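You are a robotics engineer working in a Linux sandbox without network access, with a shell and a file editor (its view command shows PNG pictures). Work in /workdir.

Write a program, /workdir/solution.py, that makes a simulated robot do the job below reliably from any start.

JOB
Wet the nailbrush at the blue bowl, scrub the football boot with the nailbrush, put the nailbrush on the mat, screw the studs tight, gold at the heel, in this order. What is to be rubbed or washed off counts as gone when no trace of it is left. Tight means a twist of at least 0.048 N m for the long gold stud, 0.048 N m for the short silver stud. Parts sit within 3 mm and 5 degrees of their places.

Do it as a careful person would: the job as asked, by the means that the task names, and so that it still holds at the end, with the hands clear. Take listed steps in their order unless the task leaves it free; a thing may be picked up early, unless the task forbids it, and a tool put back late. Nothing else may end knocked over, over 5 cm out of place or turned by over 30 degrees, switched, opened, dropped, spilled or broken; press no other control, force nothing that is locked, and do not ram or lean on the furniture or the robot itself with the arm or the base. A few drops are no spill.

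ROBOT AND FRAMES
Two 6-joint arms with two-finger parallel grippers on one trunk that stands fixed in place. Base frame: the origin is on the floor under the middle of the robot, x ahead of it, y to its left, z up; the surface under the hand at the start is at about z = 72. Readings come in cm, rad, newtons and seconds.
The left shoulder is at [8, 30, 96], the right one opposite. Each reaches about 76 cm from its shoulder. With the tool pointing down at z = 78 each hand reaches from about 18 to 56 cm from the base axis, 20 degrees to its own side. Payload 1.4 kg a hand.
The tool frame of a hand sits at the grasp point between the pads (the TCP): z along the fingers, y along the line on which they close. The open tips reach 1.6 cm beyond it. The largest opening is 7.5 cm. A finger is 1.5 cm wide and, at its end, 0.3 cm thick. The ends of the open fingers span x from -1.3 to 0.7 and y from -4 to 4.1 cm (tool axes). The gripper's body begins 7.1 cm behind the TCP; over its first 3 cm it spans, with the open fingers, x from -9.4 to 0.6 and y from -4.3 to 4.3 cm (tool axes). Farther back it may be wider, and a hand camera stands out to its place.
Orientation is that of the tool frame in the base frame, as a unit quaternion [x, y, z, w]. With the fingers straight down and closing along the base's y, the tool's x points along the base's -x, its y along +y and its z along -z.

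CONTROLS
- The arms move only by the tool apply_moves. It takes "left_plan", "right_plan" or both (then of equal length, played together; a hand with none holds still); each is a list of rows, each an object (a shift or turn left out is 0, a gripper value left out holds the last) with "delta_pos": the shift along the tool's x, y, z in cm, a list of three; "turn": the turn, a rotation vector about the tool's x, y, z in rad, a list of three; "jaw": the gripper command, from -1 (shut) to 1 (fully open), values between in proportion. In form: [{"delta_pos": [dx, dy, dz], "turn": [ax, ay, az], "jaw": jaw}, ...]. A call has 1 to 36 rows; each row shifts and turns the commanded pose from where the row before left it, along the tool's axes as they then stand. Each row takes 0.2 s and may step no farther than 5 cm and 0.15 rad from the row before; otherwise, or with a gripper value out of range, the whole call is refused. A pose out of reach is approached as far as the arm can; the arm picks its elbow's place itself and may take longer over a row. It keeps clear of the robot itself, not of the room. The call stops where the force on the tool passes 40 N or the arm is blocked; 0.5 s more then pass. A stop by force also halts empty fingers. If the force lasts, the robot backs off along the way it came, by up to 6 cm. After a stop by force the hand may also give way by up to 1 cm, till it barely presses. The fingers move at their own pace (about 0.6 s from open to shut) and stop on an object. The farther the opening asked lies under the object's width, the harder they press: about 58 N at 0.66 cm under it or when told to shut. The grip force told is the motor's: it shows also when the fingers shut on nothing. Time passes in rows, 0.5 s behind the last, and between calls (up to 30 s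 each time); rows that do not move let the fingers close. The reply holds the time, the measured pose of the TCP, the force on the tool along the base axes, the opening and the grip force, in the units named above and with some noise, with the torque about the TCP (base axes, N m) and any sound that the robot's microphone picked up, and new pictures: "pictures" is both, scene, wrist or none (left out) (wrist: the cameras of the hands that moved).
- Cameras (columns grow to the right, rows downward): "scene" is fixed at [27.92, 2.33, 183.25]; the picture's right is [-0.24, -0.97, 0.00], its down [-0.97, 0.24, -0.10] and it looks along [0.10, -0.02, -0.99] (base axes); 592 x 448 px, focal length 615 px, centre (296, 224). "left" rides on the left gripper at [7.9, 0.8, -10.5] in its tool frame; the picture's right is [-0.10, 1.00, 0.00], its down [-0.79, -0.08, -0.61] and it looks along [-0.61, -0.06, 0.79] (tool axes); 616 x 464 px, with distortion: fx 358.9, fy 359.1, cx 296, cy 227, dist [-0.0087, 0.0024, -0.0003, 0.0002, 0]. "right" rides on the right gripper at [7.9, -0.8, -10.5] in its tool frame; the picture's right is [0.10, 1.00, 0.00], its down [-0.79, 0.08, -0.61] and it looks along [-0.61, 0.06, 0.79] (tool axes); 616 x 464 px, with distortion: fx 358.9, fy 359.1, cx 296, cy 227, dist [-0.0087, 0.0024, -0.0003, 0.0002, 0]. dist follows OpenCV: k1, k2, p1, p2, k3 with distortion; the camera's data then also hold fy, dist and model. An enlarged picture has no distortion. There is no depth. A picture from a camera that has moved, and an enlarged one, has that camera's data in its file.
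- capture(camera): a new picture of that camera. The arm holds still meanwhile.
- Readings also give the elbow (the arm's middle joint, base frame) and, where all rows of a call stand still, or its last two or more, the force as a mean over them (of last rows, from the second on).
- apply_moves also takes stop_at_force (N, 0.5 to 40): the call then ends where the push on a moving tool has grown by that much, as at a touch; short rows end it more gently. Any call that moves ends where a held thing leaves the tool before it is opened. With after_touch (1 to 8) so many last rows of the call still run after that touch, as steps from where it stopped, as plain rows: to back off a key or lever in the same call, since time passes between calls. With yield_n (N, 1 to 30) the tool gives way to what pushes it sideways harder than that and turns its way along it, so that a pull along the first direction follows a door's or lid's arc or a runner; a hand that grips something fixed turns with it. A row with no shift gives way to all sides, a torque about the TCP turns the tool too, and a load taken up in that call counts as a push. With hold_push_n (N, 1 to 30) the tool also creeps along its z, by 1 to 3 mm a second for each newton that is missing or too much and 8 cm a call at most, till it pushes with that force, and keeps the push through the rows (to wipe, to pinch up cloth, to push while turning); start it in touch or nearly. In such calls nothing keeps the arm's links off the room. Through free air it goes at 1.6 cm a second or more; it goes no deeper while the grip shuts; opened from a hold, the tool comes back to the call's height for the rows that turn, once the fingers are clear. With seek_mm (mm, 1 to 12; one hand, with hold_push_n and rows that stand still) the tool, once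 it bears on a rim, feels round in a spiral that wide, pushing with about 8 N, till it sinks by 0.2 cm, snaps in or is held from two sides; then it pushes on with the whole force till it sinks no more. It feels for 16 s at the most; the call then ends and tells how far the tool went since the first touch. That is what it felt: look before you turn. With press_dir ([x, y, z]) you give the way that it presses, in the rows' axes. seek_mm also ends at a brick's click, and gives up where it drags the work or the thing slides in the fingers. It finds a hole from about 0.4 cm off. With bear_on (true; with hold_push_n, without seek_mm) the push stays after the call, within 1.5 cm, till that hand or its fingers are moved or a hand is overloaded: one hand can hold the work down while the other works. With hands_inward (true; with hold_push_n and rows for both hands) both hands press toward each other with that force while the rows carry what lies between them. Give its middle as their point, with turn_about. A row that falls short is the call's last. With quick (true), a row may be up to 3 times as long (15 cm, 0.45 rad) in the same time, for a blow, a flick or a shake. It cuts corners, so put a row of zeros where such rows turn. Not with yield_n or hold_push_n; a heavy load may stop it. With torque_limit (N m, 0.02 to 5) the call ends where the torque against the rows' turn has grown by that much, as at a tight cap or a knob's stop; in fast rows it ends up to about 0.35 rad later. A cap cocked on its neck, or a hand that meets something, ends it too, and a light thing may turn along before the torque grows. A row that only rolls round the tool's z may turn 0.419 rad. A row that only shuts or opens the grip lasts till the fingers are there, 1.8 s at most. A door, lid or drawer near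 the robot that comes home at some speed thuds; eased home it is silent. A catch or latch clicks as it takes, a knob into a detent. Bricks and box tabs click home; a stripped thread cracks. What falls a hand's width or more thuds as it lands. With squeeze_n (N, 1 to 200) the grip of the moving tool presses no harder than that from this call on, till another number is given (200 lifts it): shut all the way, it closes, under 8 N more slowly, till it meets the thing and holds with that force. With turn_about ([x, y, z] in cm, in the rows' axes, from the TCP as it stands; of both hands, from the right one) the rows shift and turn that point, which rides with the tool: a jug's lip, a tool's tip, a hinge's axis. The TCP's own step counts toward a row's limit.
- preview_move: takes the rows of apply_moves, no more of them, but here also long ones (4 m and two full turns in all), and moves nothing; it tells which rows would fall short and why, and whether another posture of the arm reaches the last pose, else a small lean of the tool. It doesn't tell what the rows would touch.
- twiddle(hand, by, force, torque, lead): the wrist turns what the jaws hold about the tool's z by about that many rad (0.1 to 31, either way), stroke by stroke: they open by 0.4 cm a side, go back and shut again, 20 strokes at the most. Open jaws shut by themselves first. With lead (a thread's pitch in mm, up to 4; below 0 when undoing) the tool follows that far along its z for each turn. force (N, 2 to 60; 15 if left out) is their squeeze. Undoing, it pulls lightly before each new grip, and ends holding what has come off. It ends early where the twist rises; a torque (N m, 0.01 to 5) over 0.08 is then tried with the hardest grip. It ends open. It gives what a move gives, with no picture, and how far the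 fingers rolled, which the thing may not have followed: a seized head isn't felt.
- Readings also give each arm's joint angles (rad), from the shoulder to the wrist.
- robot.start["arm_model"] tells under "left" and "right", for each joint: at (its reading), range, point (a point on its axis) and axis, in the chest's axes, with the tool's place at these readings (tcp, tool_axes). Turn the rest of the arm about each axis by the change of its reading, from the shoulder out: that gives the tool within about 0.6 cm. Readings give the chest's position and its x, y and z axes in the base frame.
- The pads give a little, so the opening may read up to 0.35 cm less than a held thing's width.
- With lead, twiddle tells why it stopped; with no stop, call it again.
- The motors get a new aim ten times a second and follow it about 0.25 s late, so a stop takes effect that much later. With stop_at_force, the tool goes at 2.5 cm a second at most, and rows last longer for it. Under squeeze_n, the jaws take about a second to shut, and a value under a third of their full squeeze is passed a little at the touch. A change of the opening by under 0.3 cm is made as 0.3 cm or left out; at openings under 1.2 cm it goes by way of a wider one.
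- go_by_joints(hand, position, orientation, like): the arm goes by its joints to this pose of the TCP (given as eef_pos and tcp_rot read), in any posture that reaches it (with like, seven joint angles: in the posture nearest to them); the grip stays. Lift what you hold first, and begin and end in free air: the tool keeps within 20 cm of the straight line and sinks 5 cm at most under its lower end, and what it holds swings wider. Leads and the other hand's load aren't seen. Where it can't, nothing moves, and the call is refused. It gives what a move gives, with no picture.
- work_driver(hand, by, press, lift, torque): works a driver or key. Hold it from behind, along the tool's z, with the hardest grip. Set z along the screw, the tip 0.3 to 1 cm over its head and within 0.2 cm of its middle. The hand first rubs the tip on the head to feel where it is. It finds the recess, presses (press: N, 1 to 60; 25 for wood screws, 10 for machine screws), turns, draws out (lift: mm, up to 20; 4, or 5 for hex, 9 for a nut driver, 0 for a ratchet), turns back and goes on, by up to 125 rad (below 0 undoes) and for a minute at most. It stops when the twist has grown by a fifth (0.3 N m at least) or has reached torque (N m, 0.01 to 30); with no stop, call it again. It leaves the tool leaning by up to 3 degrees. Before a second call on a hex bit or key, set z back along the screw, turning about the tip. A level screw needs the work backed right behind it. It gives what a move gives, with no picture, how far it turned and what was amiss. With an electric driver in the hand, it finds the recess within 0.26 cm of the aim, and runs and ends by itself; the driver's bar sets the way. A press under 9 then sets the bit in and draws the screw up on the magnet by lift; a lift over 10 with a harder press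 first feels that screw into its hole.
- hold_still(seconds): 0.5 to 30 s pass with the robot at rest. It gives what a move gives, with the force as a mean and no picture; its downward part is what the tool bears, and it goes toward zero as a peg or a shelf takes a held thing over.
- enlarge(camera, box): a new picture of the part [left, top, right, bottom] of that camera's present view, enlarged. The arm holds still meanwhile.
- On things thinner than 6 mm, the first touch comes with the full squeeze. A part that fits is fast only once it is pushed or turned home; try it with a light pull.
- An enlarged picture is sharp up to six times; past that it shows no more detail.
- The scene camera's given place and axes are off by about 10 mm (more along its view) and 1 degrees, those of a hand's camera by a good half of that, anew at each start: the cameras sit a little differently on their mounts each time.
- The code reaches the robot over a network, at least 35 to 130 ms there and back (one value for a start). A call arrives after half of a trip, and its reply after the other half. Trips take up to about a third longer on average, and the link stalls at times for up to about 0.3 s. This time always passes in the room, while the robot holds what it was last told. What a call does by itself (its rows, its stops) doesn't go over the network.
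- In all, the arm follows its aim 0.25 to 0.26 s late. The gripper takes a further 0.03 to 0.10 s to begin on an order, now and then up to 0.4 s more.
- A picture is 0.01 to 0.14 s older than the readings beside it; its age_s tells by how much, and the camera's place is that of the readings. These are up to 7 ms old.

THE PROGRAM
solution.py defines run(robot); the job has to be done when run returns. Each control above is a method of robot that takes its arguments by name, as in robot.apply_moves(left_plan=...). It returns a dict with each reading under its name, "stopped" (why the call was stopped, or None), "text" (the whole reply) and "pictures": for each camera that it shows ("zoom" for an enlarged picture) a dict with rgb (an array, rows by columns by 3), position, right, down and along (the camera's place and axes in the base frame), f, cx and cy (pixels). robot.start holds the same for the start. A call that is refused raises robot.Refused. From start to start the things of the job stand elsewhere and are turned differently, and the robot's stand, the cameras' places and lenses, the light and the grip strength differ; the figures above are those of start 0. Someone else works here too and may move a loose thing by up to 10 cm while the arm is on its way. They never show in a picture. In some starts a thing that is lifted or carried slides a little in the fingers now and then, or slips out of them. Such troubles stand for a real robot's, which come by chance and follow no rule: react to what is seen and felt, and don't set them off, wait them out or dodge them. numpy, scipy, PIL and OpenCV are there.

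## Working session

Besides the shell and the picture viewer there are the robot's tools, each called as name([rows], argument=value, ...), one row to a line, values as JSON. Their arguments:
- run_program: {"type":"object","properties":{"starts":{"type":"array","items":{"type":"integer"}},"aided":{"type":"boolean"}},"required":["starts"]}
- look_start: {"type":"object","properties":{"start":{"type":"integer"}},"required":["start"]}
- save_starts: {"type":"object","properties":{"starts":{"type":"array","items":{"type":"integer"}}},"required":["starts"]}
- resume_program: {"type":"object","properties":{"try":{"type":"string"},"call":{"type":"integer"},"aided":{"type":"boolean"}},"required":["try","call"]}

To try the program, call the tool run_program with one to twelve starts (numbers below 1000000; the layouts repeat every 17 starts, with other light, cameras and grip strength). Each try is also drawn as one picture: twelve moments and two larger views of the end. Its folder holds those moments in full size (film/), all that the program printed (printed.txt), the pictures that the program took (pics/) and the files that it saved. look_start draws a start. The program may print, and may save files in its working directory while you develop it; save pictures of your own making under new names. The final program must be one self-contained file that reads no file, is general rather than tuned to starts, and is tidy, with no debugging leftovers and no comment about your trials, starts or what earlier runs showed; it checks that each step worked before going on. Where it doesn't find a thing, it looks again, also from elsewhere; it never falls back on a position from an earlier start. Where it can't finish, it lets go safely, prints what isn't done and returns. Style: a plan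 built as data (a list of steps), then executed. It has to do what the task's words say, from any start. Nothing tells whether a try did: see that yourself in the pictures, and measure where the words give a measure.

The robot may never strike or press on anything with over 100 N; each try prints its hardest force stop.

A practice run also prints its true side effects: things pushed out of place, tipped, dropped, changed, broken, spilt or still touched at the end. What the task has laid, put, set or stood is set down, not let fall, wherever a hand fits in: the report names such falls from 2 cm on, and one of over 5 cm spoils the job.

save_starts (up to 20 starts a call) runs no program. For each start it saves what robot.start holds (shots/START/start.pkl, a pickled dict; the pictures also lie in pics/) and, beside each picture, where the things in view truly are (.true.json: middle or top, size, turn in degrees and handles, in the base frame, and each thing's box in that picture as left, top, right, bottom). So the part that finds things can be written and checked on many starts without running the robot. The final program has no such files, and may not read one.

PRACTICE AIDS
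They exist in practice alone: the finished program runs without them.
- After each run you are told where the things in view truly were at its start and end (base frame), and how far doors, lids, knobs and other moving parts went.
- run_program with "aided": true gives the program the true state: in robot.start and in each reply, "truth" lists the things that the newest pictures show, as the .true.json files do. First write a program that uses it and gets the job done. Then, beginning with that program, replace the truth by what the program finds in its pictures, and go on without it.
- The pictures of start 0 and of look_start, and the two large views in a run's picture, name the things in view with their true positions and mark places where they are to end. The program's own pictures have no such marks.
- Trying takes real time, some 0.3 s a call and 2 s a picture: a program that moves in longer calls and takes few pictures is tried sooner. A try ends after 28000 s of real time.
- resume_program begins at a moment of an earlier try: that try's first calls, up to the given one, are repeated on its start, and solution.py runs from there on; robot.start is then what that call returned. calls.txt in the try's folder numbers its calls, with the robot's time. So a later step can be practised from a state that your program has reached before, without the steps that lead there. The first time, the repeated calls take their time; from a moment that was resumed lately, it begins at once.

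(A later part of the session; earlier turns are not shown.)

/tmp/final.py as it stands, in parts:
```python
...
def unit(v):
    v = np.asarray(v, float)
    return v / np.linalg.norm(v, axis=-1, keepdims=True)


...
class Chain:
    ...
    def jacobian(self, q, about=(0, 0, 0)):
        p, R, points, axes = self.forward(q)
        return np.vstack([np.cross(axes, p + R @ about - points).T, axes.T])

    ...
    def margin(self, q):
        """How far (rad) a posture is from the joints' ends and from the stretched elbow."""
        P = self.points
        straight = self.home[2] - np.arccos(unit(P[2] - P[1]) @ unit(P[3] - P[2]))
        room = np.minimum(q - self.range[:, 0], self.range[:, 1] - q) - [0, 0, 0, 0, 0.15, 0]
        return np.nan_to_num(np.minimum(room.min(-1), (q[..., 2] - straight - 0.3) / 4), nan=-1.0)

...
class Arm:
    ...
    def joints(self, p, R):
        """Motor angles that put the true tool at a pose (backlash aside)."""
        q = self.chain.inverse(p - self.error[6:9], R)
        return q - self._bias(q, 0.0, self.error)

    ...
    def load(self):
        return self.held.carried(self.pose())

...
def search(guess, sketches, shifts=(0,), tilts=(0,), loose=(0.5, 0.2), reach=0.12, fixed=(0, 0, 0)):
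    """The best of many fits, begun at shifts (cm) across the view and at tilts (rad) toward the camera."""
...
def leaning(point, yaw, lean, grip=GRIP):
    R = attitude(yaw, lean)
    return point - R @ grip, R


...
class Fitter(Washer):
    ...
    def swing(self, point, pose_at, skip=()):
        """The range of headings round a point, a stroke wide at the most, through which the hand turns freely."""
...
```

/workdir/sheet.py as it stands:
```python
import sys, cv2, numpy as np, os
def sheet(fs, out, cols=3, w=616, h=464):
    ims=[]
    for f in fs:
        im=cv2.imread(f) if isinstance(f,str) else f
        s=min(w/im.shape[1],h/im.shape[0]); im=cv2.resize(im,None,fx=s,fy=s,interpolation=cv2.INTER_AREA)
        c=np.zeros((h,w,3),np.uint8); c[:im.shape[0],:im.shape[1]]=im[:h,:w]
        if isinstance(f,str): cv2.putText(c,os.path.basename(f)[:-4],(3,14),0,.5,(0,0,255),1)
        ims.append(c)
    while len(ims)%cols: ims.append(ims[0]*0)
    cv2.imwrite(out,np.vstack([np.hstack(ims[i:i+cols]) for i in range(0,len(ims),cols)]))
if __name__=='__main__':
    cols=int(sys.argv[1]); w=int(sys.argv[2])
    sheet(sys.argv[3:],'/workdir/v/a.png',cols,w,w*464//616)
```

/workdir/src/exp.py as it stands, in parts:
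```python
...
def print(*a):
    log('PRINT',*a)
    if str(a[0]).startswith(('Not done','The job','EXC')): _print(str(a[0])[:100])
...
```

```bash
cd /workdir; sed -n '188,200p;222,292p;330,345p' runs/029_start129/log.txt | cut -c1-175; echo; sed -n '328,340p' runs/029_start128/log.txt | cut -c1-175
```

```text
   exa 66 s 0.44 mid [42.21  0.92 73.98] t1 y5 in [1.4  0.3  3.11] lean 49 | ver stud [42.9, 1.0, 73.9] y-115.0 t0
   see 67 s 0.56 mid [42.16  0.98 73.98] t1 y5 in [ 0.35 -0.06  1.35] lean 50 | ver stud [42.9, 1.0, 73.9] y-115.0 t0
   see 68 s 0.56 mid [42.09  0.88 74.02] t1 y5 in [0.22 0.07 1.35] lean 50 | ver stud [42.9, 1.0, 73.9] y-115.0 t0
   see 69 s 0.56 mid [42.13  0.88 74.02] t1 y5 in [0.23 0.01 1.35] lean 50 | ver stud [42.9, 1.0, 73.9] y-115.0 t0
    taken t773 at [42.12  0.89 74.05] yaw -53.8 open 1.60 grip 33.8 F [-0.55  0.36  0.64] M [-0.03, 0.01, 0.0]  
   see 70 s 0.50 mid [42.16  0.9  76.82] t1 y6 in [0.22 0.   1.35] lean 50 | ver stud [42.9, 1.0, 76.8] y-115.0 t1
t775 #418 start_thread 5
   see 71 s 0.41 mid [52.7  -1.4  90.74] t1 y89 in [0.23 0.01 1.35] lean 50 | ver stud [53.2, -1.6, 90.6] y-31.0 t1
   seat 72 0.18 [56.51  0.26 86.72] [ 0.23 -0.28  0.32]
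   seat 73 0.34 [56.65  0.42 87.15] [ 0.38 -0.12  0.75]
   see 74 s 0.41 mid [57.01  1.   88.1 ] t2 y86 in [0.24 0.01 1.37] lean 52 | ver stud [57.6, 0.8, 88.1] y-34.0 t0
   seat 75 0.11 [56.81  0.62 87.42] [0.54 0.08 1.02]
   see 76 s 0.41 mid [56.64  0.46 88.08] t4 y85 in [0.24 0.01 1.36] lean 52 | ver stud [57.2, 0.2, 88.0] y-36.0 t2
    shut t879 at [56.71  0.57 87.18] yaw -21.9 open 1.60 grip 21.5 F [ 2.8  -2.    0.34] M [0.03, 0.0, 0.06]  
    turned t882 at [56.66  0.33 87.07] yaw -90.2 open 1.60 grip 20.8 F [-3.8 -0.4 -0.6] M [-0.02, 0.02, 0.03]  
    shut t890 at [56.74  0.62 87.76] yaw 29.9 open 1.60 grip 21.3 F [-0.18  0.31  1.93] M [-0.02, 0.12, 0.0]  
    turned t894 at [56.65  0.29 87.57] yaw -90.2 open 1.60 grip 21.0 F [-10.6   2.3  -1.4] M [0.01, 0.11, 0.04]  
    shut t901 at [56.61  0.57 87.73] yaw 30.1 open 1.60 grip 21.2 F [-3.    2.54  1.8 ] M [0.04, -0.07, 0.01]  
    turned t905 at [56.65  0.35 87.63] yaw -89.7 open 1.60 grip 21.9 F [-9.4  0.8 -0.6] M [0.05, 0.08, 0.08]  
    shut t912 at [56.7   0.6  87.63] yaw 30.6 open 1.60 grip 21.5 F [-3.89  3.66  1.2 ] M [0.04, 0.01, 0.03]  
    turned t916 at [56.68  0.32 87.49] yaw -89.9 open 1.60 grip 22.1 F [-7.6  0.7 -1.7] M [0.04, 0.15, 0.08]  
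   see 84 s 0.48 mid [56.69  0.53 87.23] t0 y-78 in [1.76 1.5  1.63] lean 54 | ver stud [57.2, 0.5, 87.2] y104.0 t0
    ! 493 apply_moves stopped in row 3 (left hand): the force on the tool passed its limit at 40 N (the readings are from after the stop); the commanded pose is now the measur
   see 85 s 0.48 mid [56.62  0.49 87.08] t0 y-78 in [2.3  0.11 3.05] lean 52 | ver stud [57.2, 0.5, 87.2] y102.0 t0
   see 86 s 0.53 mid [56.65  0.55 87.15] t0 y-78 in [0.64 0.04 1.69] lean 52 | ver stud [57.2, 0.5, 87.2] y102.0 t0
    shut t936 at [56.62  0.57 87.62] yaw -18.4 open 1.60 grip 20.7 F [ 4.94 -3.87  0.  ] M [0.1, 0.07, 0.04]  
    turned t939 at [56.6   0.46 87.66] yaw -45.0 open 1.60 grip 21.1 F [-5.94  2.31 -0.01] M [-0.08, 0.02, 0.07]  
   see 87 s 0.50 mid [56.66  0.57 87.25] t0 y-43 in [0.91 0.28 1.82] lean 53 | ver stud [57.2, 0.5, 87.2] y77.0 t0
    shut t947 at [56.67  0.61 87.68] yaw 16.8 open 1.60 grip 21.1 F [-3.86  4.47  0.29] M [-0.08, -0.04, -0.01]  
    turned t952 at [56.64  0.32 87.57] yaw -89.6 open 1.60 grip 20.9 F [-8.9  0.7 -0.2] M [0.04, 0.09, 0.07]  
    shut t959 at [56.51  0.53 87.88] yaw 30.7 open 1.60 grip 22.0 F [ 5.74 -5.19  0.18] M [-0.05, 0.05, -0.04]  
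    turned t963 at [56.65  0.55 87.77] yaw -89.6 open 1.60 grip 20.8 F [-10.2   1.    0.2] M [0.04, 0.07, 0.05]  
    shut t971 at [56.66  0.59 87.81] yaw 30.5 open 1.60 grip 21.8 F [-6.91  7.73  0.07] M [-0.05, 0.01, -0.02]  
    turned t975 at [56.64  0.32 87.71] yaw -90.2 open 1.60 grip 21.7 F [-9.6 -0.1 -0.3] M [0.03, 0.05, 0.02]  
    shut t983 at [56.65  0.58 87.55] yaw 30.1 open 1.80 grip 21.7 F [ 8.11 -7.6   0.36] M [0.05, 0.06, -0.03]  
    turned t987 at [56.69  0.36 87.45] yaw -90.1 open 1.76 grip 21.7 F [-8.   0.8  0. ] M [-0.02, 0.1, 0.07]  
   see 88 s 0.49 mid [56.79  0.46 87.39] t1 y-64 in [0.8  0.14 1.54] lean 53 | ver stud [57.2, 0.5, 87.1] y-4.0 t0
    ! 527 apply_moves stopped in row 3 (left hand): the force on the tool passed its limit at 40 N (the readings are from after the stop); the commanded pose is now the measur
   see 89 s 0.46 mid [56.65  0.55 86.98] t0 y-74 in [2.58 0.09 3.19] lean 52 | ver stud [57.2, 0.5, 87.1] y-14.0 t0
   see 90 s 0.47 mid [56.65  0.54 87.05] t0 y-73 in [ 0.88 -0.03  1.84] lean 53 | ver stud [57.2, 0.5, 87.1] y-14.0 t0
    shut t1008 at [56.69  0.55 87.73] yaw -13.2 open 1.60 grip 21.6 F [-1.08  1.07  2.52] M [0.0, 0.14, -0.02]  
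    turned t1010 at [56.67  0.42 87.78] yaw -40.3 open 1.60 grip 21.8 F [-5.6   1.72 -0.33] M [-0.05, -0.02, 0.06]  
   see 91 s 0.45 mid [56.65  0.57 87.12] t0 y-39 in [0.94 0.26 1.81] lean 53 | ver stud [57.2, 0.5, 87.0] y-39.0 t0
    shut t1018 at [56.58  0.59 87.82] yaw 21.4 open 1.60 grip 22.2 F [-3.53  3.79  0.94] M [-0.05, 0.02, -0.09]  
    turned t1024 at [56.65  0.4  87.75] yaw -90.1 open 1.60 grip 22.1 F [-9.6  0.6 -0.5] M [0.06, 0.12, 0.06]  
    shut t1032 at [56.45  0.41 87.53] yaw 30.0 open 1.60 grip 21.2 F [-2.81  2.98  1.41] M [-0.06, 0.07, -0.03]  
    turned t1037 at [56.64  0.56 87.45] yaw -89.8 open 1.60 grip 22.2 F [-11.3   1.6  -2.6] M [0.03, 0.06, 0.06]  
    shut t1045 at [56.51  0.51 87.31] yaw 30.4 open 1.60 grip 21.4 F [ 2.32 -3.17  3.14] M [-0.05, 0.13, 0.01]  
    turned t1050 at [56.64  0.58 87.16] yaw -89.6 open 1.60 grip 22.2 F [-8.6 -0.1 -3.1] M [0.08, 0.07, 0.05]  
    shut t1057 at [56.61  0.54 87.12] yaw 30.8 open 1.60 grip 22.0 F [ 3.63 -3.81  2.63] M [-0.03, 0.11, -0.03]  
    turned t1063 at [56.68  0.48 87.05] yaw -89.7 open 1.60 grip 21.6 F [-5.7 -0.1 -0.7] M [0.08, 0.07, 0.07]  
   see 92 s 0.45 mid [56.82  0.36 87.17] t1 y-79 in [1.49 0.72 1.9 ] lean 53 | ver stud [57.2, 0.5, 86.9] y-139.0 t0
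    shut t1073 at [56.82  0.46 87.4 ] yaw -19.3 open 1.60 grip 21.5 F [ 5.1  -3.94 -0.13] M [0.01, 0.04, 0.02]  
    turned t1076 at [56.87  0.1  87.68] yaw -89.8 open 1.60 grip 21.9 F [-9.4  1.4  0.5] M [0.04, 0.09, 0.06]  
    shut t1084 at [56.68  0.84 88.77] yaw 31.1 open 0.00 grip 12.5 F [-3.35  4.16 -1.45] M [0.02, -0.07, 0.01]  
    turned t1088 at [57.74  0.61 87.56] yaw -89.5 open 0.00 grip 12.6 F [-9.3  1.7 -1.4] M [0.04, -0.01, 0.02]  
   see 93 s 0.39 mid [56.64  0.56 86.9 ] t3 y-67 in [1.63 2.37 1.72] lean 57 | ver stud [57.2, 0.5, 86.9] y113.0 t0
    shut t1098 at [56.7   0.69 87.38] yaw -7.1 open 1.60 grip 21.6 F [ 5.14 -3.29 -0.12] M [0.07, 0.01, 0.04]  
    ! 573 apply_moves stopped in row 11 (left hand): the torque grew by the amount asked; the commanded pose is now the measured one stopped in row 11 (left hand): the torque 
   see 94 s 0.42 mid [56.66  0.66 86.84] t0 y-65 in [ 2.36 -0.03  3.21] lean 52 | ver stud [57.2, 0.5, 86.9] y55.0 t0
   see 95 s 0.32 mid [56.66  0.51 86.86] t8 y-70 in [1.14 0.   2.01] lean 61 | ver stud [57.2, 0.5, 86.9] y55.0 t0
    shut t1115 at [56.55  0.56 87.78] yaw -5.2 open 1.60 grip 21.5 F [-1.07 -0.05  2.72] M [-0.02, 0.09, -0.01]  
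    ! 585 apply_moves stopped in row 11 (left hand): the held thing left the tool; the commanded pose is now the measured one stopped in row 11 (left hand): the held thing lef
TROUBLE Stopped('stopped in row 11 (left hand): the held thing left the tool; the commanded pose is now the measured one') ['screw_in:407', 'run_down:392', 'turn:354', 'follow
PRINT screw a silver stud tight in the near toe socket: stopped in row 11 (left hand): the held thing left the tool; the commanded pose is now the measured one
t1121 #588 run_down 5
   see 96 s 0.42 mid [56.74  0.62 87.08] t1 y-5 in [0.96 0.09 5.56] lean 52 | ver stud [57.2, 0.5, 86.9] y55.0 t0
   see 97 s 0.47 mid [56.73  0.6  86.96] t1 y-5 in [ 0.97 -0.2   1.91] lean 52 | ver stud [57.2, 0.5, 86.9] y55.0 t0
    shut t1134 at [56.72  0.58 87.83] yaw -4.6 open 1.60 grip 22.0 F [-3.34  3.15  1.11] M [0.05, 0.04, -0.07]  
    ! 598 apply_moves stopped in row 10 (left hand): the held thing left the tool; the commanded pose is now the measured one stopped in row 10 (left hand): the held thing lef
TROUBLE Stopped('stopped in row 10 (left hand): the held thing left the tool; the commanded pose is now the measured one') ['screw_in:407', 'run_down:392', 'turn:354', 'follow
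PRINT screw a silver stud tight in the near toe socket: stopped in row 10 (left hand): the held thing left the tool; the commanded pose is now the measured one
t1140 #601 run_down 5
   see 98 s 0.43 mid [56.75  0.63 87.06] t0 y-5 in [1.   0.1  5.49] lean 52 | ver stud [57.2, 0.5, 86.9] y55.0 t0
   see 99 s 0.48 mid [56.7   0.57 86.94] t0 y-5 in [ 0.94 -0.11  1.9 ] lean 52 | ver stud [57.2, 0.5, 86.9] y55.0 t0
    shut t1152 at [56.7   0.58 87.8 ] yaw -4.4 open 1.60 grip 21.9 F [-0.38  0.59  2.06] M [0.04, 0.07, -0.09]  
    ! 611 apply_moves stopped in row 11 (left hand): the held thing left the tool; the commanded pose is now the measured one stopped in row 11 (left hand): the held thing lef
TROUBLE Stopped('stopped in row 11 (left hand): the held thing left the tool; the commanded pose is now the measured one') ['screw_in:407', 'run_down:392', 'turn:354', 'follow
PRINT screw a silver stud tight in the near toe socket: stopped in row 11 (left hand): the held thing left the tool; the commanded pose is now the measured one
t1158 #614 run_down 5
   see 100 s 0.41 mid [56.72  0.62 87.09] t0 y-5 in [0.97 0.21 5.44] lean 52 | ver stud [57.2, 0.5, 86.9] y55.0 t0
   see 101 s 0.47 mid [56.69  0.6  86.91] t0 y-5 in [ 0.96 -0.03  1.78] lean 52 | ver stud [57.2, 0.5, 86.9] y55.0 t0
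    shut t1171 at [56.67  0.61 87.59] yaw -4.4 open 1.60 grip 22.3 F [ 3.8  -1.95 -0.1 ] M [-0.03, 0.03, -0.05]  
    turned t1174 at [56.92  0.39 87.68] yaw -30.4 open 1.72 grip 22.9 F [ 6.27 -5.13  0.24] M [-0.08, 0.06, 0.33]  
    shut t1268 at [62.83  6.28 87.02] yaw 23.8 open 1.64 grip 20.9 F [-2.13  1.15  2.72] M [-0.09, 0.09, 0.0]  
    turned t1275 at [62.92  6.25 87.04] yaw -72.9 open 1.60 grip 21.3 F [-9.6 -0.5 -1.1] M [0.05, 0.09, 0.09]  
    shut t1281 at [62.82  6.34 87.38] yaw -12.7 open 1.60 grip 22.2 F [-7.27  3.53  0.64] M [-0.04, -0.05, -0.05]  
    turned t1284 at [62.91  6.24 87.31] yaw -72.9 open 1.60 grip 21.8 F [-9.5  1.6  0.3] M [0.0, 0.12, 0.08]  
    shut t1290 at [62.8   6.33 87.24] yaw -12.4 open 1.60 grip 22.1 F [-8.38  3.22  0.73] M [0.04, -0.06, 0.0]  
    turned t1293 at [62.93  6.25 87.22] yaw -72.9 open 1.60 grip 21.5 F [-10.    0.6   0.1] M [0.01, 0.1, 0.05]  
    shut t1299 at [62.83  6.29 87.29] yaw -12.4 open 1.60 grip 22.1 F [-8.2   3.39  0.77] M [-0.03, 0.0, -0.09]  
    turned t1303 at [62.94  6.2  87.26] yaw -73.4 open 1.60 grip 21.4 F [-9.7  1.4 -0.2] M [0.01, 0.06, 0.08]  
    ! 725 apply_moves stopped in row 3 (left hand): the force on the tool passed its limit at 40 N (the readings are from after the stop); the commanded pose is now the measur
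   see 126 s 0.41 mid [62.9   6.39 87.18] t0 y-73 in [1.88 0.01 2.71] lean 53 | ver stud [63.5, 6.2, 87.3] y107.0 t0
   see 127 s 0.48 mid [62.94  6.32 87.23] t0 y-73 in [ 0.07 -0.06  1.41] lean 52 | ver stud [63.5, 6.2, 87.3] y107.0 t0
    shut t1319 at [62.81  6.31 87.18] yaw -12.8 open 1.60 grip 20.8 F [ 3.31 -1.28  0.32] M [0.05, 0.08, -0.1]  
    turned t1322 at [62.86  6.27 87.28] yaw -39.9 open 1.60 grip 21.6 F [-8.93  1.92  0.31] M [-0.05, -0.05, 0.05]  
   see 128 s 0.51 mid [63.    6.27 87.34] t1 y-40 in [0.41 0.24 1.38] lean 52 | ver stud [63.5, 6.2, 87.3] y80.0 t0
    shut t1329 at [63.06  6.42 87.38] yaw 20.2 open 1.60 grip 21.9 F [-2.21  1.28  2.43] M [0.01, 0.09, -0.07]  
    turned t1333 at [63.03  6.02 87.38] yaw -73.3 open 1.60 grip 22.0 F [-9.7 -0.3 -0.9] M [-0.03, 0.1, 0.04]  

    shut t1313 at [64.64 12.73 87.03] yaw -7.9 open 1.60 grip 21.8 F [ 6.54 -1.79  0.02] M [0.04, 0.06, -0.06]  
    turned t1317 at [64.38 12.4  86.92] yaw -67.6 open 1.60 grip 22.6 F [-11.2  -0.4   0.6] M [0.05, -0.02, 0.08]  
   see 117 s 0.48 mid [64.4  12.78 87.1 ] t0 y-68 in [0.81 0.25 1.09] lean 51 | ver stud [63.6, 11.2, 87.1] y-69.0 t0
    shut t1324 at [64.69 12.73 87.05] yaw -7.9 open 1.60 grip 22.2 F [ 4.77 -1.44  0.03] M [-0.01, 0.07, 0.04]  
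    turned t1328 at [64.4  12.36 86.94] yaw -67.7 open 1.60 grip 22.1 F [-10.6  -0.8   0.2] M [0.09, 0.06, 0.05]  
    shut t1334 at [64.63 12.71 87.15] yaw -7.6 open 1.60 grip 22.2 F [ 4.67 -1.09 -0.09] M [0.03, 0.05, -0.04]  
    turned t1337 at [64.39 12.39 87.01] yaw -67.5 open 1.60 grip 23.0 F [-10.4  -0.2  -0.6] M [0.01, 0.02, 0.07]  
    ! 710 apply_moves stopped in row 3 (left hand): the force on the tool passed its limit at 40 N (the readings are from after the stop); the commanded pose is now the measur
   see 118 s 0.43 mid [64.39 12.75 87.05] t0 y-68 in [1.64 0.07 2.74] lean 49 | ver stud [63.6, 11.2, 87.1] y171.0 t0
   see 119 s 0.48 mid [64.38 12.66 87.06] t0 y-68 in [ 0.29 -0.12  1.46] lean 49 | ver stud [63.6, 11.2, 87.1] y171.0 t0
    shut t1353 at [64.29 12.69 87.  ] yaw -8.7 open 1.60 grip 21.6 F [-2.25  0.47  2.19] M [0.03, 0.08, 0.05]  
    turned t1356 at [64.28 12.68 86.97] yaw -35.4 open 1.60 grip 22.2 F [-8.33  1.19  0.3 ] M [-0.01, -0.06, 0.07]  
   see 120 s 0.40 mid [64.32 12.81 86.97] t4 y-35 in [0.42 0.33 1.48] lean 54 | ver stud [63.6, 11.2, 87.0] y144.0 t0
```

```bash
cd /workdir; sed -n '706,713p' runs/029_start128/calls.txt | cut -c1-250; echo; sed -n '490,495p;524,528p;722,727p' runs/029_start129/calls.txt | cut -c1-250; ls runs/029_start129 | grep -v "^fit"; cat runs/029_start129/printed.txt | head
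```

```text
706 1330.9 s apply_moves
707 1334.0 s apply_moves
708 1336.7 s apply_moves
709 1337.7 s apply_moves
710 1338.7 s apply_moves
711 1340.1 s apply_moves
712 1340.9 s go_by_joints
713 1344.0 s apply_moves

490 917.4 s apply_moves
491 921.4 s apply_moves
492 921.5 s enlarge
493 922.9 s apply_moves
494 924.2 s apply_moves
495 925.0 s go_by_joints
524 988.0 s apply_moves
525 992.2 s apply_moves
526 992.4 s enlarge
527 993.8 s apply_moves
528 995.1 s apply_moves
722 1299.0 s apply_moves
723 1303.2 s apply_moves
724 1304.1 s apply_moves
725 1305.1 s apply_moves
726 1306.5 s apply_moves
727 1307.2 s go_by_joints
calls.txt
film
film.png
log.txt
pics
printed.txt
solution.py
state01.pkl
state02.pkl
state03.pkl
state04.pkl
state05.pkl
state06.pkl
state07.pkl
state08.pkl
state09.pkl
state10.pkl
state11.pkl
state12.pkl
state13.pkl
state14.pkl
state15.pkl
state16.pkl
The job is done.
```

```bash
cd /workdir/runs/029_start129; python3 /workdir/sheet.py 4 400 fit072.jpg fit073.jpg fit083.jpg fit084.jpg fit088.jpg fit092.jpg fit093.jpg fit095.jpg; sed -n '200,222p' log.txt | cut -c1-175; cd /workdir;  cat > /tmp/k.py <<'E'
import re,glob,numpy as np
num=lambda s:[float(x) for x in re.findall(r'-?\d+\.?\d*',s)]
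for f in sorted(glob.glob('runs/029_*/log.txt')):
    L=open(f).read().split('\n'); out=[]
    for i,l in enumerate(L):
        if l.strip().startswith('see') and L[i-1].strip().startswith('turned'):
            out.append(num(re.search(r' in \[(.*?)\]',l).group(1)))
    o=np.array(out); print(f[5:17],len(o),np.median(o,0).round(2),abs(o[:,1]).max(),(abs(o[:,1])>.5).sum())
E
python3 /tmp/k.py
```

```text
   see 76 s 0.41 mid [56.64  0.46 88.08] t4 y85 in [0.24 0.01 1.36] lean 52 | ver stud [57.2, 0.2, 88.0] y-36.0 t2
   seat 77 0.14 [56.7   0.59 87.35] [0.43 0.05 0.95]
    first turn 27 -87 t796 at [56.58  0.44 87.42] yaw -86.6 open 1.60 grip 33.8 F [-10.2   1.8  -1. ] M [0.09, 0.1, 0.06]  
    pulled t798 at [56.59  0.42 87.45] yaw -86.9 open 1.60 grip 33.7 F [-7.4  1.  -1.3] M [-0.01, -0.17, 0.05]  
    pulled t800 at [56.58  0.42 87.44] yaw -87.0 open 1.60 grip 33.7 F [-10.2   1.3  -3. ] M [-0.05, -0.14, 0.05]  
   see 78 s 0.47 mid [56.59  0.39 87.41] t0 y-27 in [0.22 0.   1.36] lean 51 | ver stud [57.2, 0.5, 87.3] y-147.0 t0
t804 #441 run_down 5
   see 79 s 0.49 mid [56.68  0.58 87.25] t0 y-26 in [2.08 0.04 2.98] lean 52 | ver stud [57.2, 0.5, 87.3] y-147.0 t0
   see 80 s 0.53 mid [56.65  0.5  87.41] t1 y-26 in [0.53 0.03 1.62] lean 52 | ver stud [57.2, 0.5, 87.3] y-147.0 t0
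    shut t816 at [56.55  0.51 87.48] yaw -26.5 open 1.60 grip 21.6 F [-3.37  1.64  1.86] M [0.05, 0.06, 0.02]  
    turned t819 at [56.56  0.48 87.48] yaw -53.2 open 1.60 grip 21.5 F [-6.28  1.6  -0.44] M [0.1, 0.05, 0.08]  
   see 81 s 0.49 mid [56.66  0.55 87.42] t0 y-53 in [0.62 0.21 1.63] lean 53 | ver stud [57.2, 0.5, 87.3] y-174.0 t0
    shut t826 at [56.69  0.59 87.64] yaw 7.2 open 1.60 grip 21.7 F [-2.68  2.61  0.5 ] M [-0.08, 0.0, 0.04]  
    turned t831 at [56.63  0.32 87.53] yaw -89.9 open 1.60 grip 22.1 F [-9.7  0.3  0.3] M [0.05, 0.12, 0.09]  
    shut t838 at [56.44  0.4  87.25] yaw 30.3 open 1.72 grip 21.0 F [ 1.81 -2.15  2.71] M [-0.07, 0.11, -0.02]  
    turned t844 at [56.64  0.61 87.18] yaw -89.7 open 1.60 grip 20.5 F [-10.8   1.8  -1.7] M [0.06, 0.1, 0.07]  
   see 82 s 0.46 mid [56.73  0.5  87.42] t1 y-80 in [0.94 0.33 1.62] lean 55 | ver stud [57.2, 0.5, 87.3] y-20.0 t0
    shut t854 at [56.65  0.51 87.39] yaw -20.5 open 1.64 grip 20.9 F [ 3.86 -2.63  0.08] M [-0.04, -0.07, 0.05]  
    turned t857 at [56.66  0.33 87.39] yaw -89.7 open 1.60 grip 22.1 F [-9.2  0.3  0.9] M [0.02, 0.09, 0.08]  
    shut t865 at [56.49  0.52 87.27] yaw 30.6 open 1.76 grip 21.0 F [ 7.14 -6.89  0.05] M [0.03, 0.0, 0.0]  
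    turned t869 at [56.62  0.7  87.18] yaw -89.2 open 1.60 grip 20.8 F [-9.6  1.4  0. ] M [0.11, 0.08, 0.05]  
   see 83 s 0.51 mid [56.75  0.49 87.36] t0 y-81 in [1.32 0.67 1.57] lean 53 | ver stud [57.2, 0.5, 87.3] y159.0 t0
    shut t879 at [56.71  0.57 87.18] yaw -21.9 open 1.60 grip 21.5 F [ 2.8  -2.    0.34] M [0.03, 0.0, 0.06]  
029_start119 25 [0.3  0.2  1.43] 0.55 1
029_start120 27 [0.42 0.23 1.52] 0.38 0
029_start121 26 [0.26 0.3  1.72] 0.45 0
029_start122 30 [0.42 0.02 1.43] 0.39 0
029_start123 46 [0.28 0.13 1.46] 0.37 0
029_start124 37 [0.25 0.19 1.55] 0.37 0
029_start127 28 [0.34 0.09 1.46] 0.39 0
029_start128 36 [0.41 0.29 1.52] 0.45 0
029_start129 49 [0.45 0.25 1.55] 2.37 5
029_start131 29 [0.43 0.31 1.51] 0.6 2
029_start132 33 [0.24 0.21 1.59] 0.55 1
029_start134 44 [0.38 0.24 1.54] 0.67 6
```

View /workdir/v/a.png

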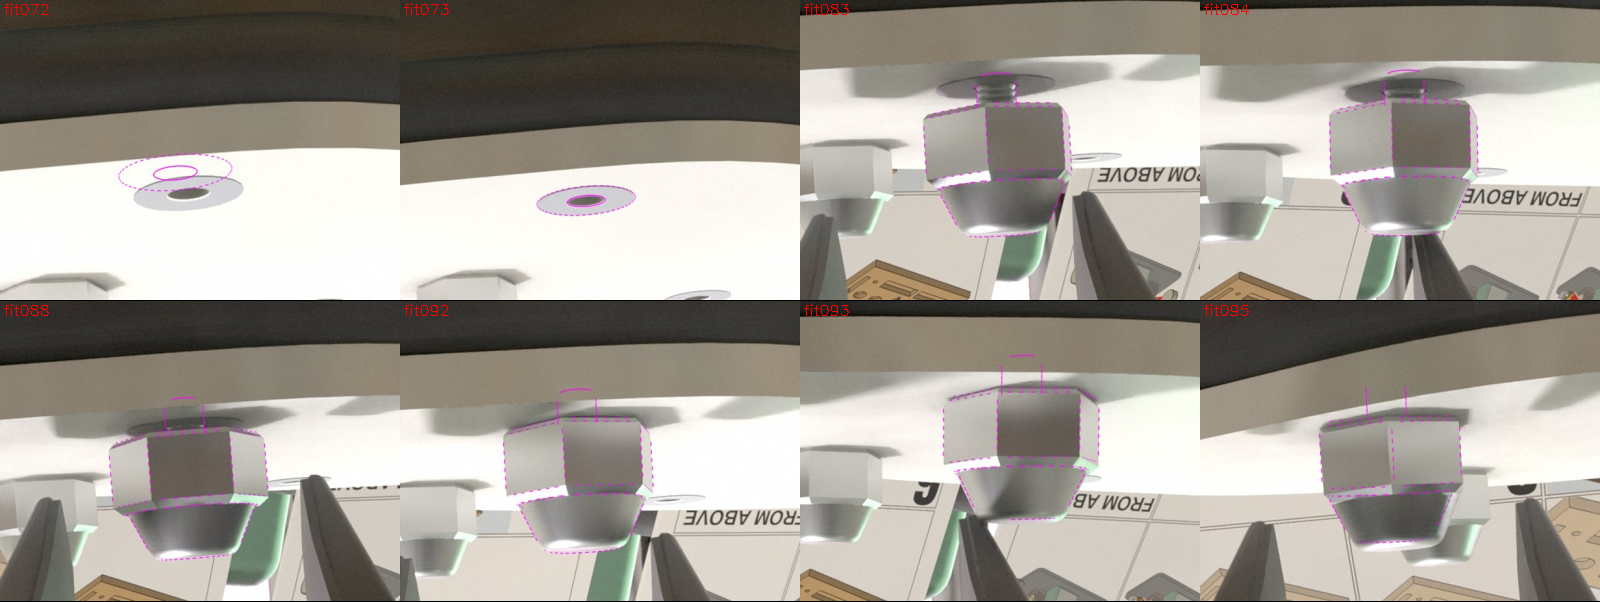

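```bash
cd /workdir; cat > /tmp/c.py <<'E'
exec(open('/workdir/src/off.py').read()); import cloudpickle_ as cp
for run,st,socks in(('029_start129',13,(5,2,4,3)),('029_start128',13,(2,5,4)),('029_start134',13,(0,1,2,3,4,5))):
    J=cp.load(None,'runs/%s/state%02d.pkl'%(run,st),Worker,globals()); a=J.left
    for s in socks:
        seat=J.seats[s]; stud=J.screwed[s]; J.scene.studs=[J.screwed[k] for k in list(SOCKET_ORDER)[:list(SOCKET_ORDER).index(s)+1]]
        sw=[(lean,*J.swing(seat,lambda yaw:leaning(seat+.6*UP,yaw,lean),(stud,))) for lean in np.array([50,45,40,35,53])*DEG]
        lean,low,high=max(sw,key=lambda s:round(s[2]-s[1],1))
        print(run,s,'seat dz %.2f'%(seat[2]-J.scene.boot.p[2]),'lean %.0f %.0f..%.0f'%(lean/DEG,low/DEG,high/DEG))
        for y in (low,(low+high)/2,high):
            q=a.joints(*leaning(seat+.6*UP,y,lean)); Jm=a.chain.jacobian(q); Jm[:3]/=100
            print('    q',q,'margin %.3f'%a.chain.margin(q),'F/fric',np.abs(np.linalg.inv(Jm.T)[:3]*[.4,1.5,1.3,.2,.1,.1]).sum(1).round(0))
print(a.chain.range.T,a.chain.home[2]-np.arccos(unit(a.chain.points[2]-a.chain.points[1])@unit(a.chain.points[3]-a.chain.points[2])))
E
python3 /tmp/c.py
```

```text
029_start129 5 seat dz 0.75 lean 53 -90..30
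    q [ 0.34  1.11  0.63  0.95  0.71 -1.05] margin 0.023 F/fric [42.  9.  9.]
    q [ 0.53  0.66  1.56 -0.04  1.56 -0.01] margin 0.255 F/fric [13.  8.  5.]
    q [0.72 1.11 0.63 0.95 2.42 1.04] margin 0.023 F/fric [28. 33.  9.]
029_start129 2 seat dz 0.26 lean 53 -74..28
    q [ 0.23  1.13  0.65  0.75  0.8  -0.82] margin 0.028 F/fric [40.  6.  7.]
    q [ 0.4   0.78  1.38  0.03  1.56 -0.01] margin 0.209 F/fric [15.  7.  5.]
    q [0.56 1.13 0.65 0.75 2.33 0.81] margin 0.028 F/fric [32. 26.  7.]
029_start129 4 seat dz 0.33 lean 53 -73..17
    q [ 0.34  1.13  0.67  0.65  0.87 -0.69] margin 0.031 F/fric [38. 11.  7.]
    q [ 0.48  0.84  1.26  0.08  1.56 -0.01] margin 0.180 F/fric [16.  9.  5.]
    q [0.63 1.13 0.66 0.65 2.26 0.67] margin 0.031 F/fric [30. 26.  7.]
029_start129 3 seat dz 0.19 lean 50 -86..36
    q [ 0.25  0.97  0.89  0.88  0.75 -1.1 ] margin 0.088 F/fric [26.  4.  6.]
    q [ 0.44  0.59  1.65 -0.01  1.56 -0.01] margin 0.279 F/fric [12.  7.  5.]
    q [0.62 0.97 0.89 0.88 2.38 1.08] margin 0.088 F/fric [19. 19.  6.]
029_start128 2 seat dz 0.06 lean 50 -68..34
    q [ 0.14  1.11  0.67  0.83  0.78 -0.86] margin 0.032 F/fric [39.  2.  7.]
    q [ 0.29  0.77  1.36  0.14  1.5  -0.03] margin 0.205 F/fric [15.  5.  5.]
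    q [0.44 1.11 0.67 0.83 2.22 0.81] margin 0.032 F/fric [34. 21.  7.]
029_start128 5 seat dz 0.13 lean 50 -85..37
    q [ 0.24  1.03  0.8   0.96  0.69 -1.11] margin 0.065 F/fric [30.  4.  6.]
    q [ 0.42  0.62  1.61  0.04  1.5  -0.03] margin 0.268 F/fric [13.  6.  5.]
    q [0.6  1.03 0.8  0.96 2.31 1.06] margin 0.065 F/fric [23. 21.  6.]
029_start128 4 seat dz 0.21 lean 53 -73..29
    q [ 0.22  1.13  0.65  0.79  0.73 -0.84] margin 0.027 F/fric [41.  5.  7.]
    q [ 0.38  0.78  1.38  0.06  1.5  -0.03] margin 0.210 F/fric [15.  7.  5.]
    q [0.55 1.13 0.65 0.79 2.27 0.79] margin 0.027 F/fric [33. 25.  7.]
029_start134 0 seat dz 0.08 lean 50 -62..60
    q [-0.23  0.42  1.84  0.6   0.72 -1.18] margin 0.325 F/fric [11.  7.  6.]
    q [ 0.02  0.12  2.34 -0.19  1.56  0.01] margin 0.451 F/fric [11.  2.  7.]
    q [0.28 0.42 1.84 0.6  2.4  1.2 ] margin 0.324 F/fric [11.  8.  6.]
029_start134 1 seat dz 0.06 lean 50 -62..60
    q [-0.26  0.29  2.01  0.58  0.72 -1.22] margin 0.368 F/fric [10.  8.  6.]
    q [ 0.03 -0.03  2.5  -0.2   1.56  0.01] margin 0.490 F/fric [11.  2.  8.]
    q [0.31 0.29 2.01 0.59 2.4  1.25] margin 0.368 F/fric [10.  8.  6.]
029_start134 2 seat dz 0.06 lean 50 -79..43
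    q [ 0.08  0.53  1.68  0.63  0.73 -1.15] margin 0.285 F/fric [13.  3.  5.]
    q [ 0.31  0.23  2.21 -0.16  1.56  0.01] margin 0.417 F/fric [11.  5.  7.]
    q [0.54 0.53 1.68 0.63 2.39 1.17] margin 0.285 F/fric [10. 10.  5.]
029_start134 3 seat dz 0.12 lean 50 -82..40
    q [ 0.09  0.34  1.95  0.59  0.72 -1.21] margin 0.352 F/fric [12.  4.  6.]
    q [ 0.36  0.03  2.44 -0.19  1.56  0.01] margin 0.475 F/fric [11.  6.  8.]
    q [0.63 0.34 1.95 0.59 2.4  1.23] margin 0.351 F/fric [ 9. 11.  6.]
029_start134 4 seat dz 0.22 lean 50 -86..36
    q [ 0.21  0.56  1.61  0.65  0.73 -1.14] margin 0.269 F/fric [14.  2.  5.]
    q [ 0.43  0.27  2.15 -0.15  1.56  0.01] margin 0.403 F/fric [11.  6.  7.]
    q [0.66 0.56 1.61 0.65 2.39 1.16] margin 0.268 F/fric [10. 12.  5.]
029_start134 5 seat dz 0.15 lean 50 -89..33
    q [ 0.23  0.41  1.85  0.6   0.72 -1.18] margin 0.327 F/fric [13.  2.  6.]
    q [ 0.49  0.11  2.35 -0.19  1.56  0.01] margin 0.453 F/fric [10.  7.  7.]
    q [0.74 0.41 1.85 0.6  2.4  1.2 ] margin 0.327 F/fric [ 8. 11.  6.]
[[-2.58 -1.54  0.03 -1.54  0.03 -2.06]
 [ 3.02  2.06  3.05  1.54  3.11  2.06]] 0.23998752949455682
```

```bash
cd /workdir; cat > /tmp/ft.py <<'E'
import re,glob,numpy as np
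np.set_printoptions(precision=2,suppress=True,linewidth=200)
num=lambda s:[float(x) for x in re.findall(r'-?\d+\.?\d*',s)]
R=[]
for f in sorted(glob.glob('runs/02[89]_*/log.txt')):
    L=open(f).read().split('\n'); b=None
    for i,l in enumerate(L):
        if 'start_thread' in l and l.startswith('t'): far=[];close=[];nsee=0
        if l.strip().startswith('see'): nsee=nsee+1 if 'nsee' in dir() else 0
        if l.strip().startswith('seat'):
            v=[float(l.split()[2])]+num(re.search(r'\[(.*?)\]',l).group(1))
            (far if nsee<=1 else close).append(v)
        if 'first turn' in l:
            s=[x for x in L[i+1:i+6] if x.strip().startswith('see')]
            nxt=[x for x in L[i+1:i+9] if 'run_down' in x]
            if s and nxt:
                m=num(re.search(r'mid \[(.*?)\]',s[0]).group(1))
                c=np.array([c for c in close if c[0]>.25]); cz=np.median(c[:,3]) if len(c) else np.nan
                R.append([far[-1][0],len(far),far[-1][3]-86.47,cz-86.47,m[2]-.875-86.47,len(c)/len(close),*(np.array(m[:2])-far[-1][1:3])])
R=np.array(R); print(len(R)); print(np.nanpercentile(R,[0,2,10,50,90,98,100],axis=0)); print(R[R[:,2]>.25])
E
python3 /tmp/ft.py
```

```text
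126
[[ 0.34  1.   -0.21 -0.18 -0.22  0.   -0.2  -0.88]
 [ 0.38  1.   -0.14 -0.16 -0.16  0.45 -0.15 -0.42]
 [ 0.4   1.   -0.02 -0.06 -0.11  1.   -0.08 -0.29]
 [ 0.45  1.    0.07  0.03 -0.02  1.    0.02 -0.15]
 [ 0.48  1.    0.19  0.12  0.08  1.    0.1  -0.04]
 [ 0.49  1.    0.28  0.18  0.18  1.    0.15  0.04]
 [ 0.5   2.    0.68  0.27  2.03  1.    1.09  0.06]]
[[ 0.42  1.    0.3   0.27  0.17  1.   -0.03 -0.02]
 [ 0.38  1.    0.3   0.06  0.11  1.    0.03 -0.18]
 [ 0.39  1.    0.27  0.02  0.11  1.   -0.2  -0.25]
 [ 0.38  1.    0.26  0.1   0.06  1.    0.15 -0.15]
 [ 0.39  1.    0.26  0.03  0.03  1.    0.1  -0.28]
 [ 0.34  2.    0.68   nan  0.06  0.   -0.06 -0.03]]
```

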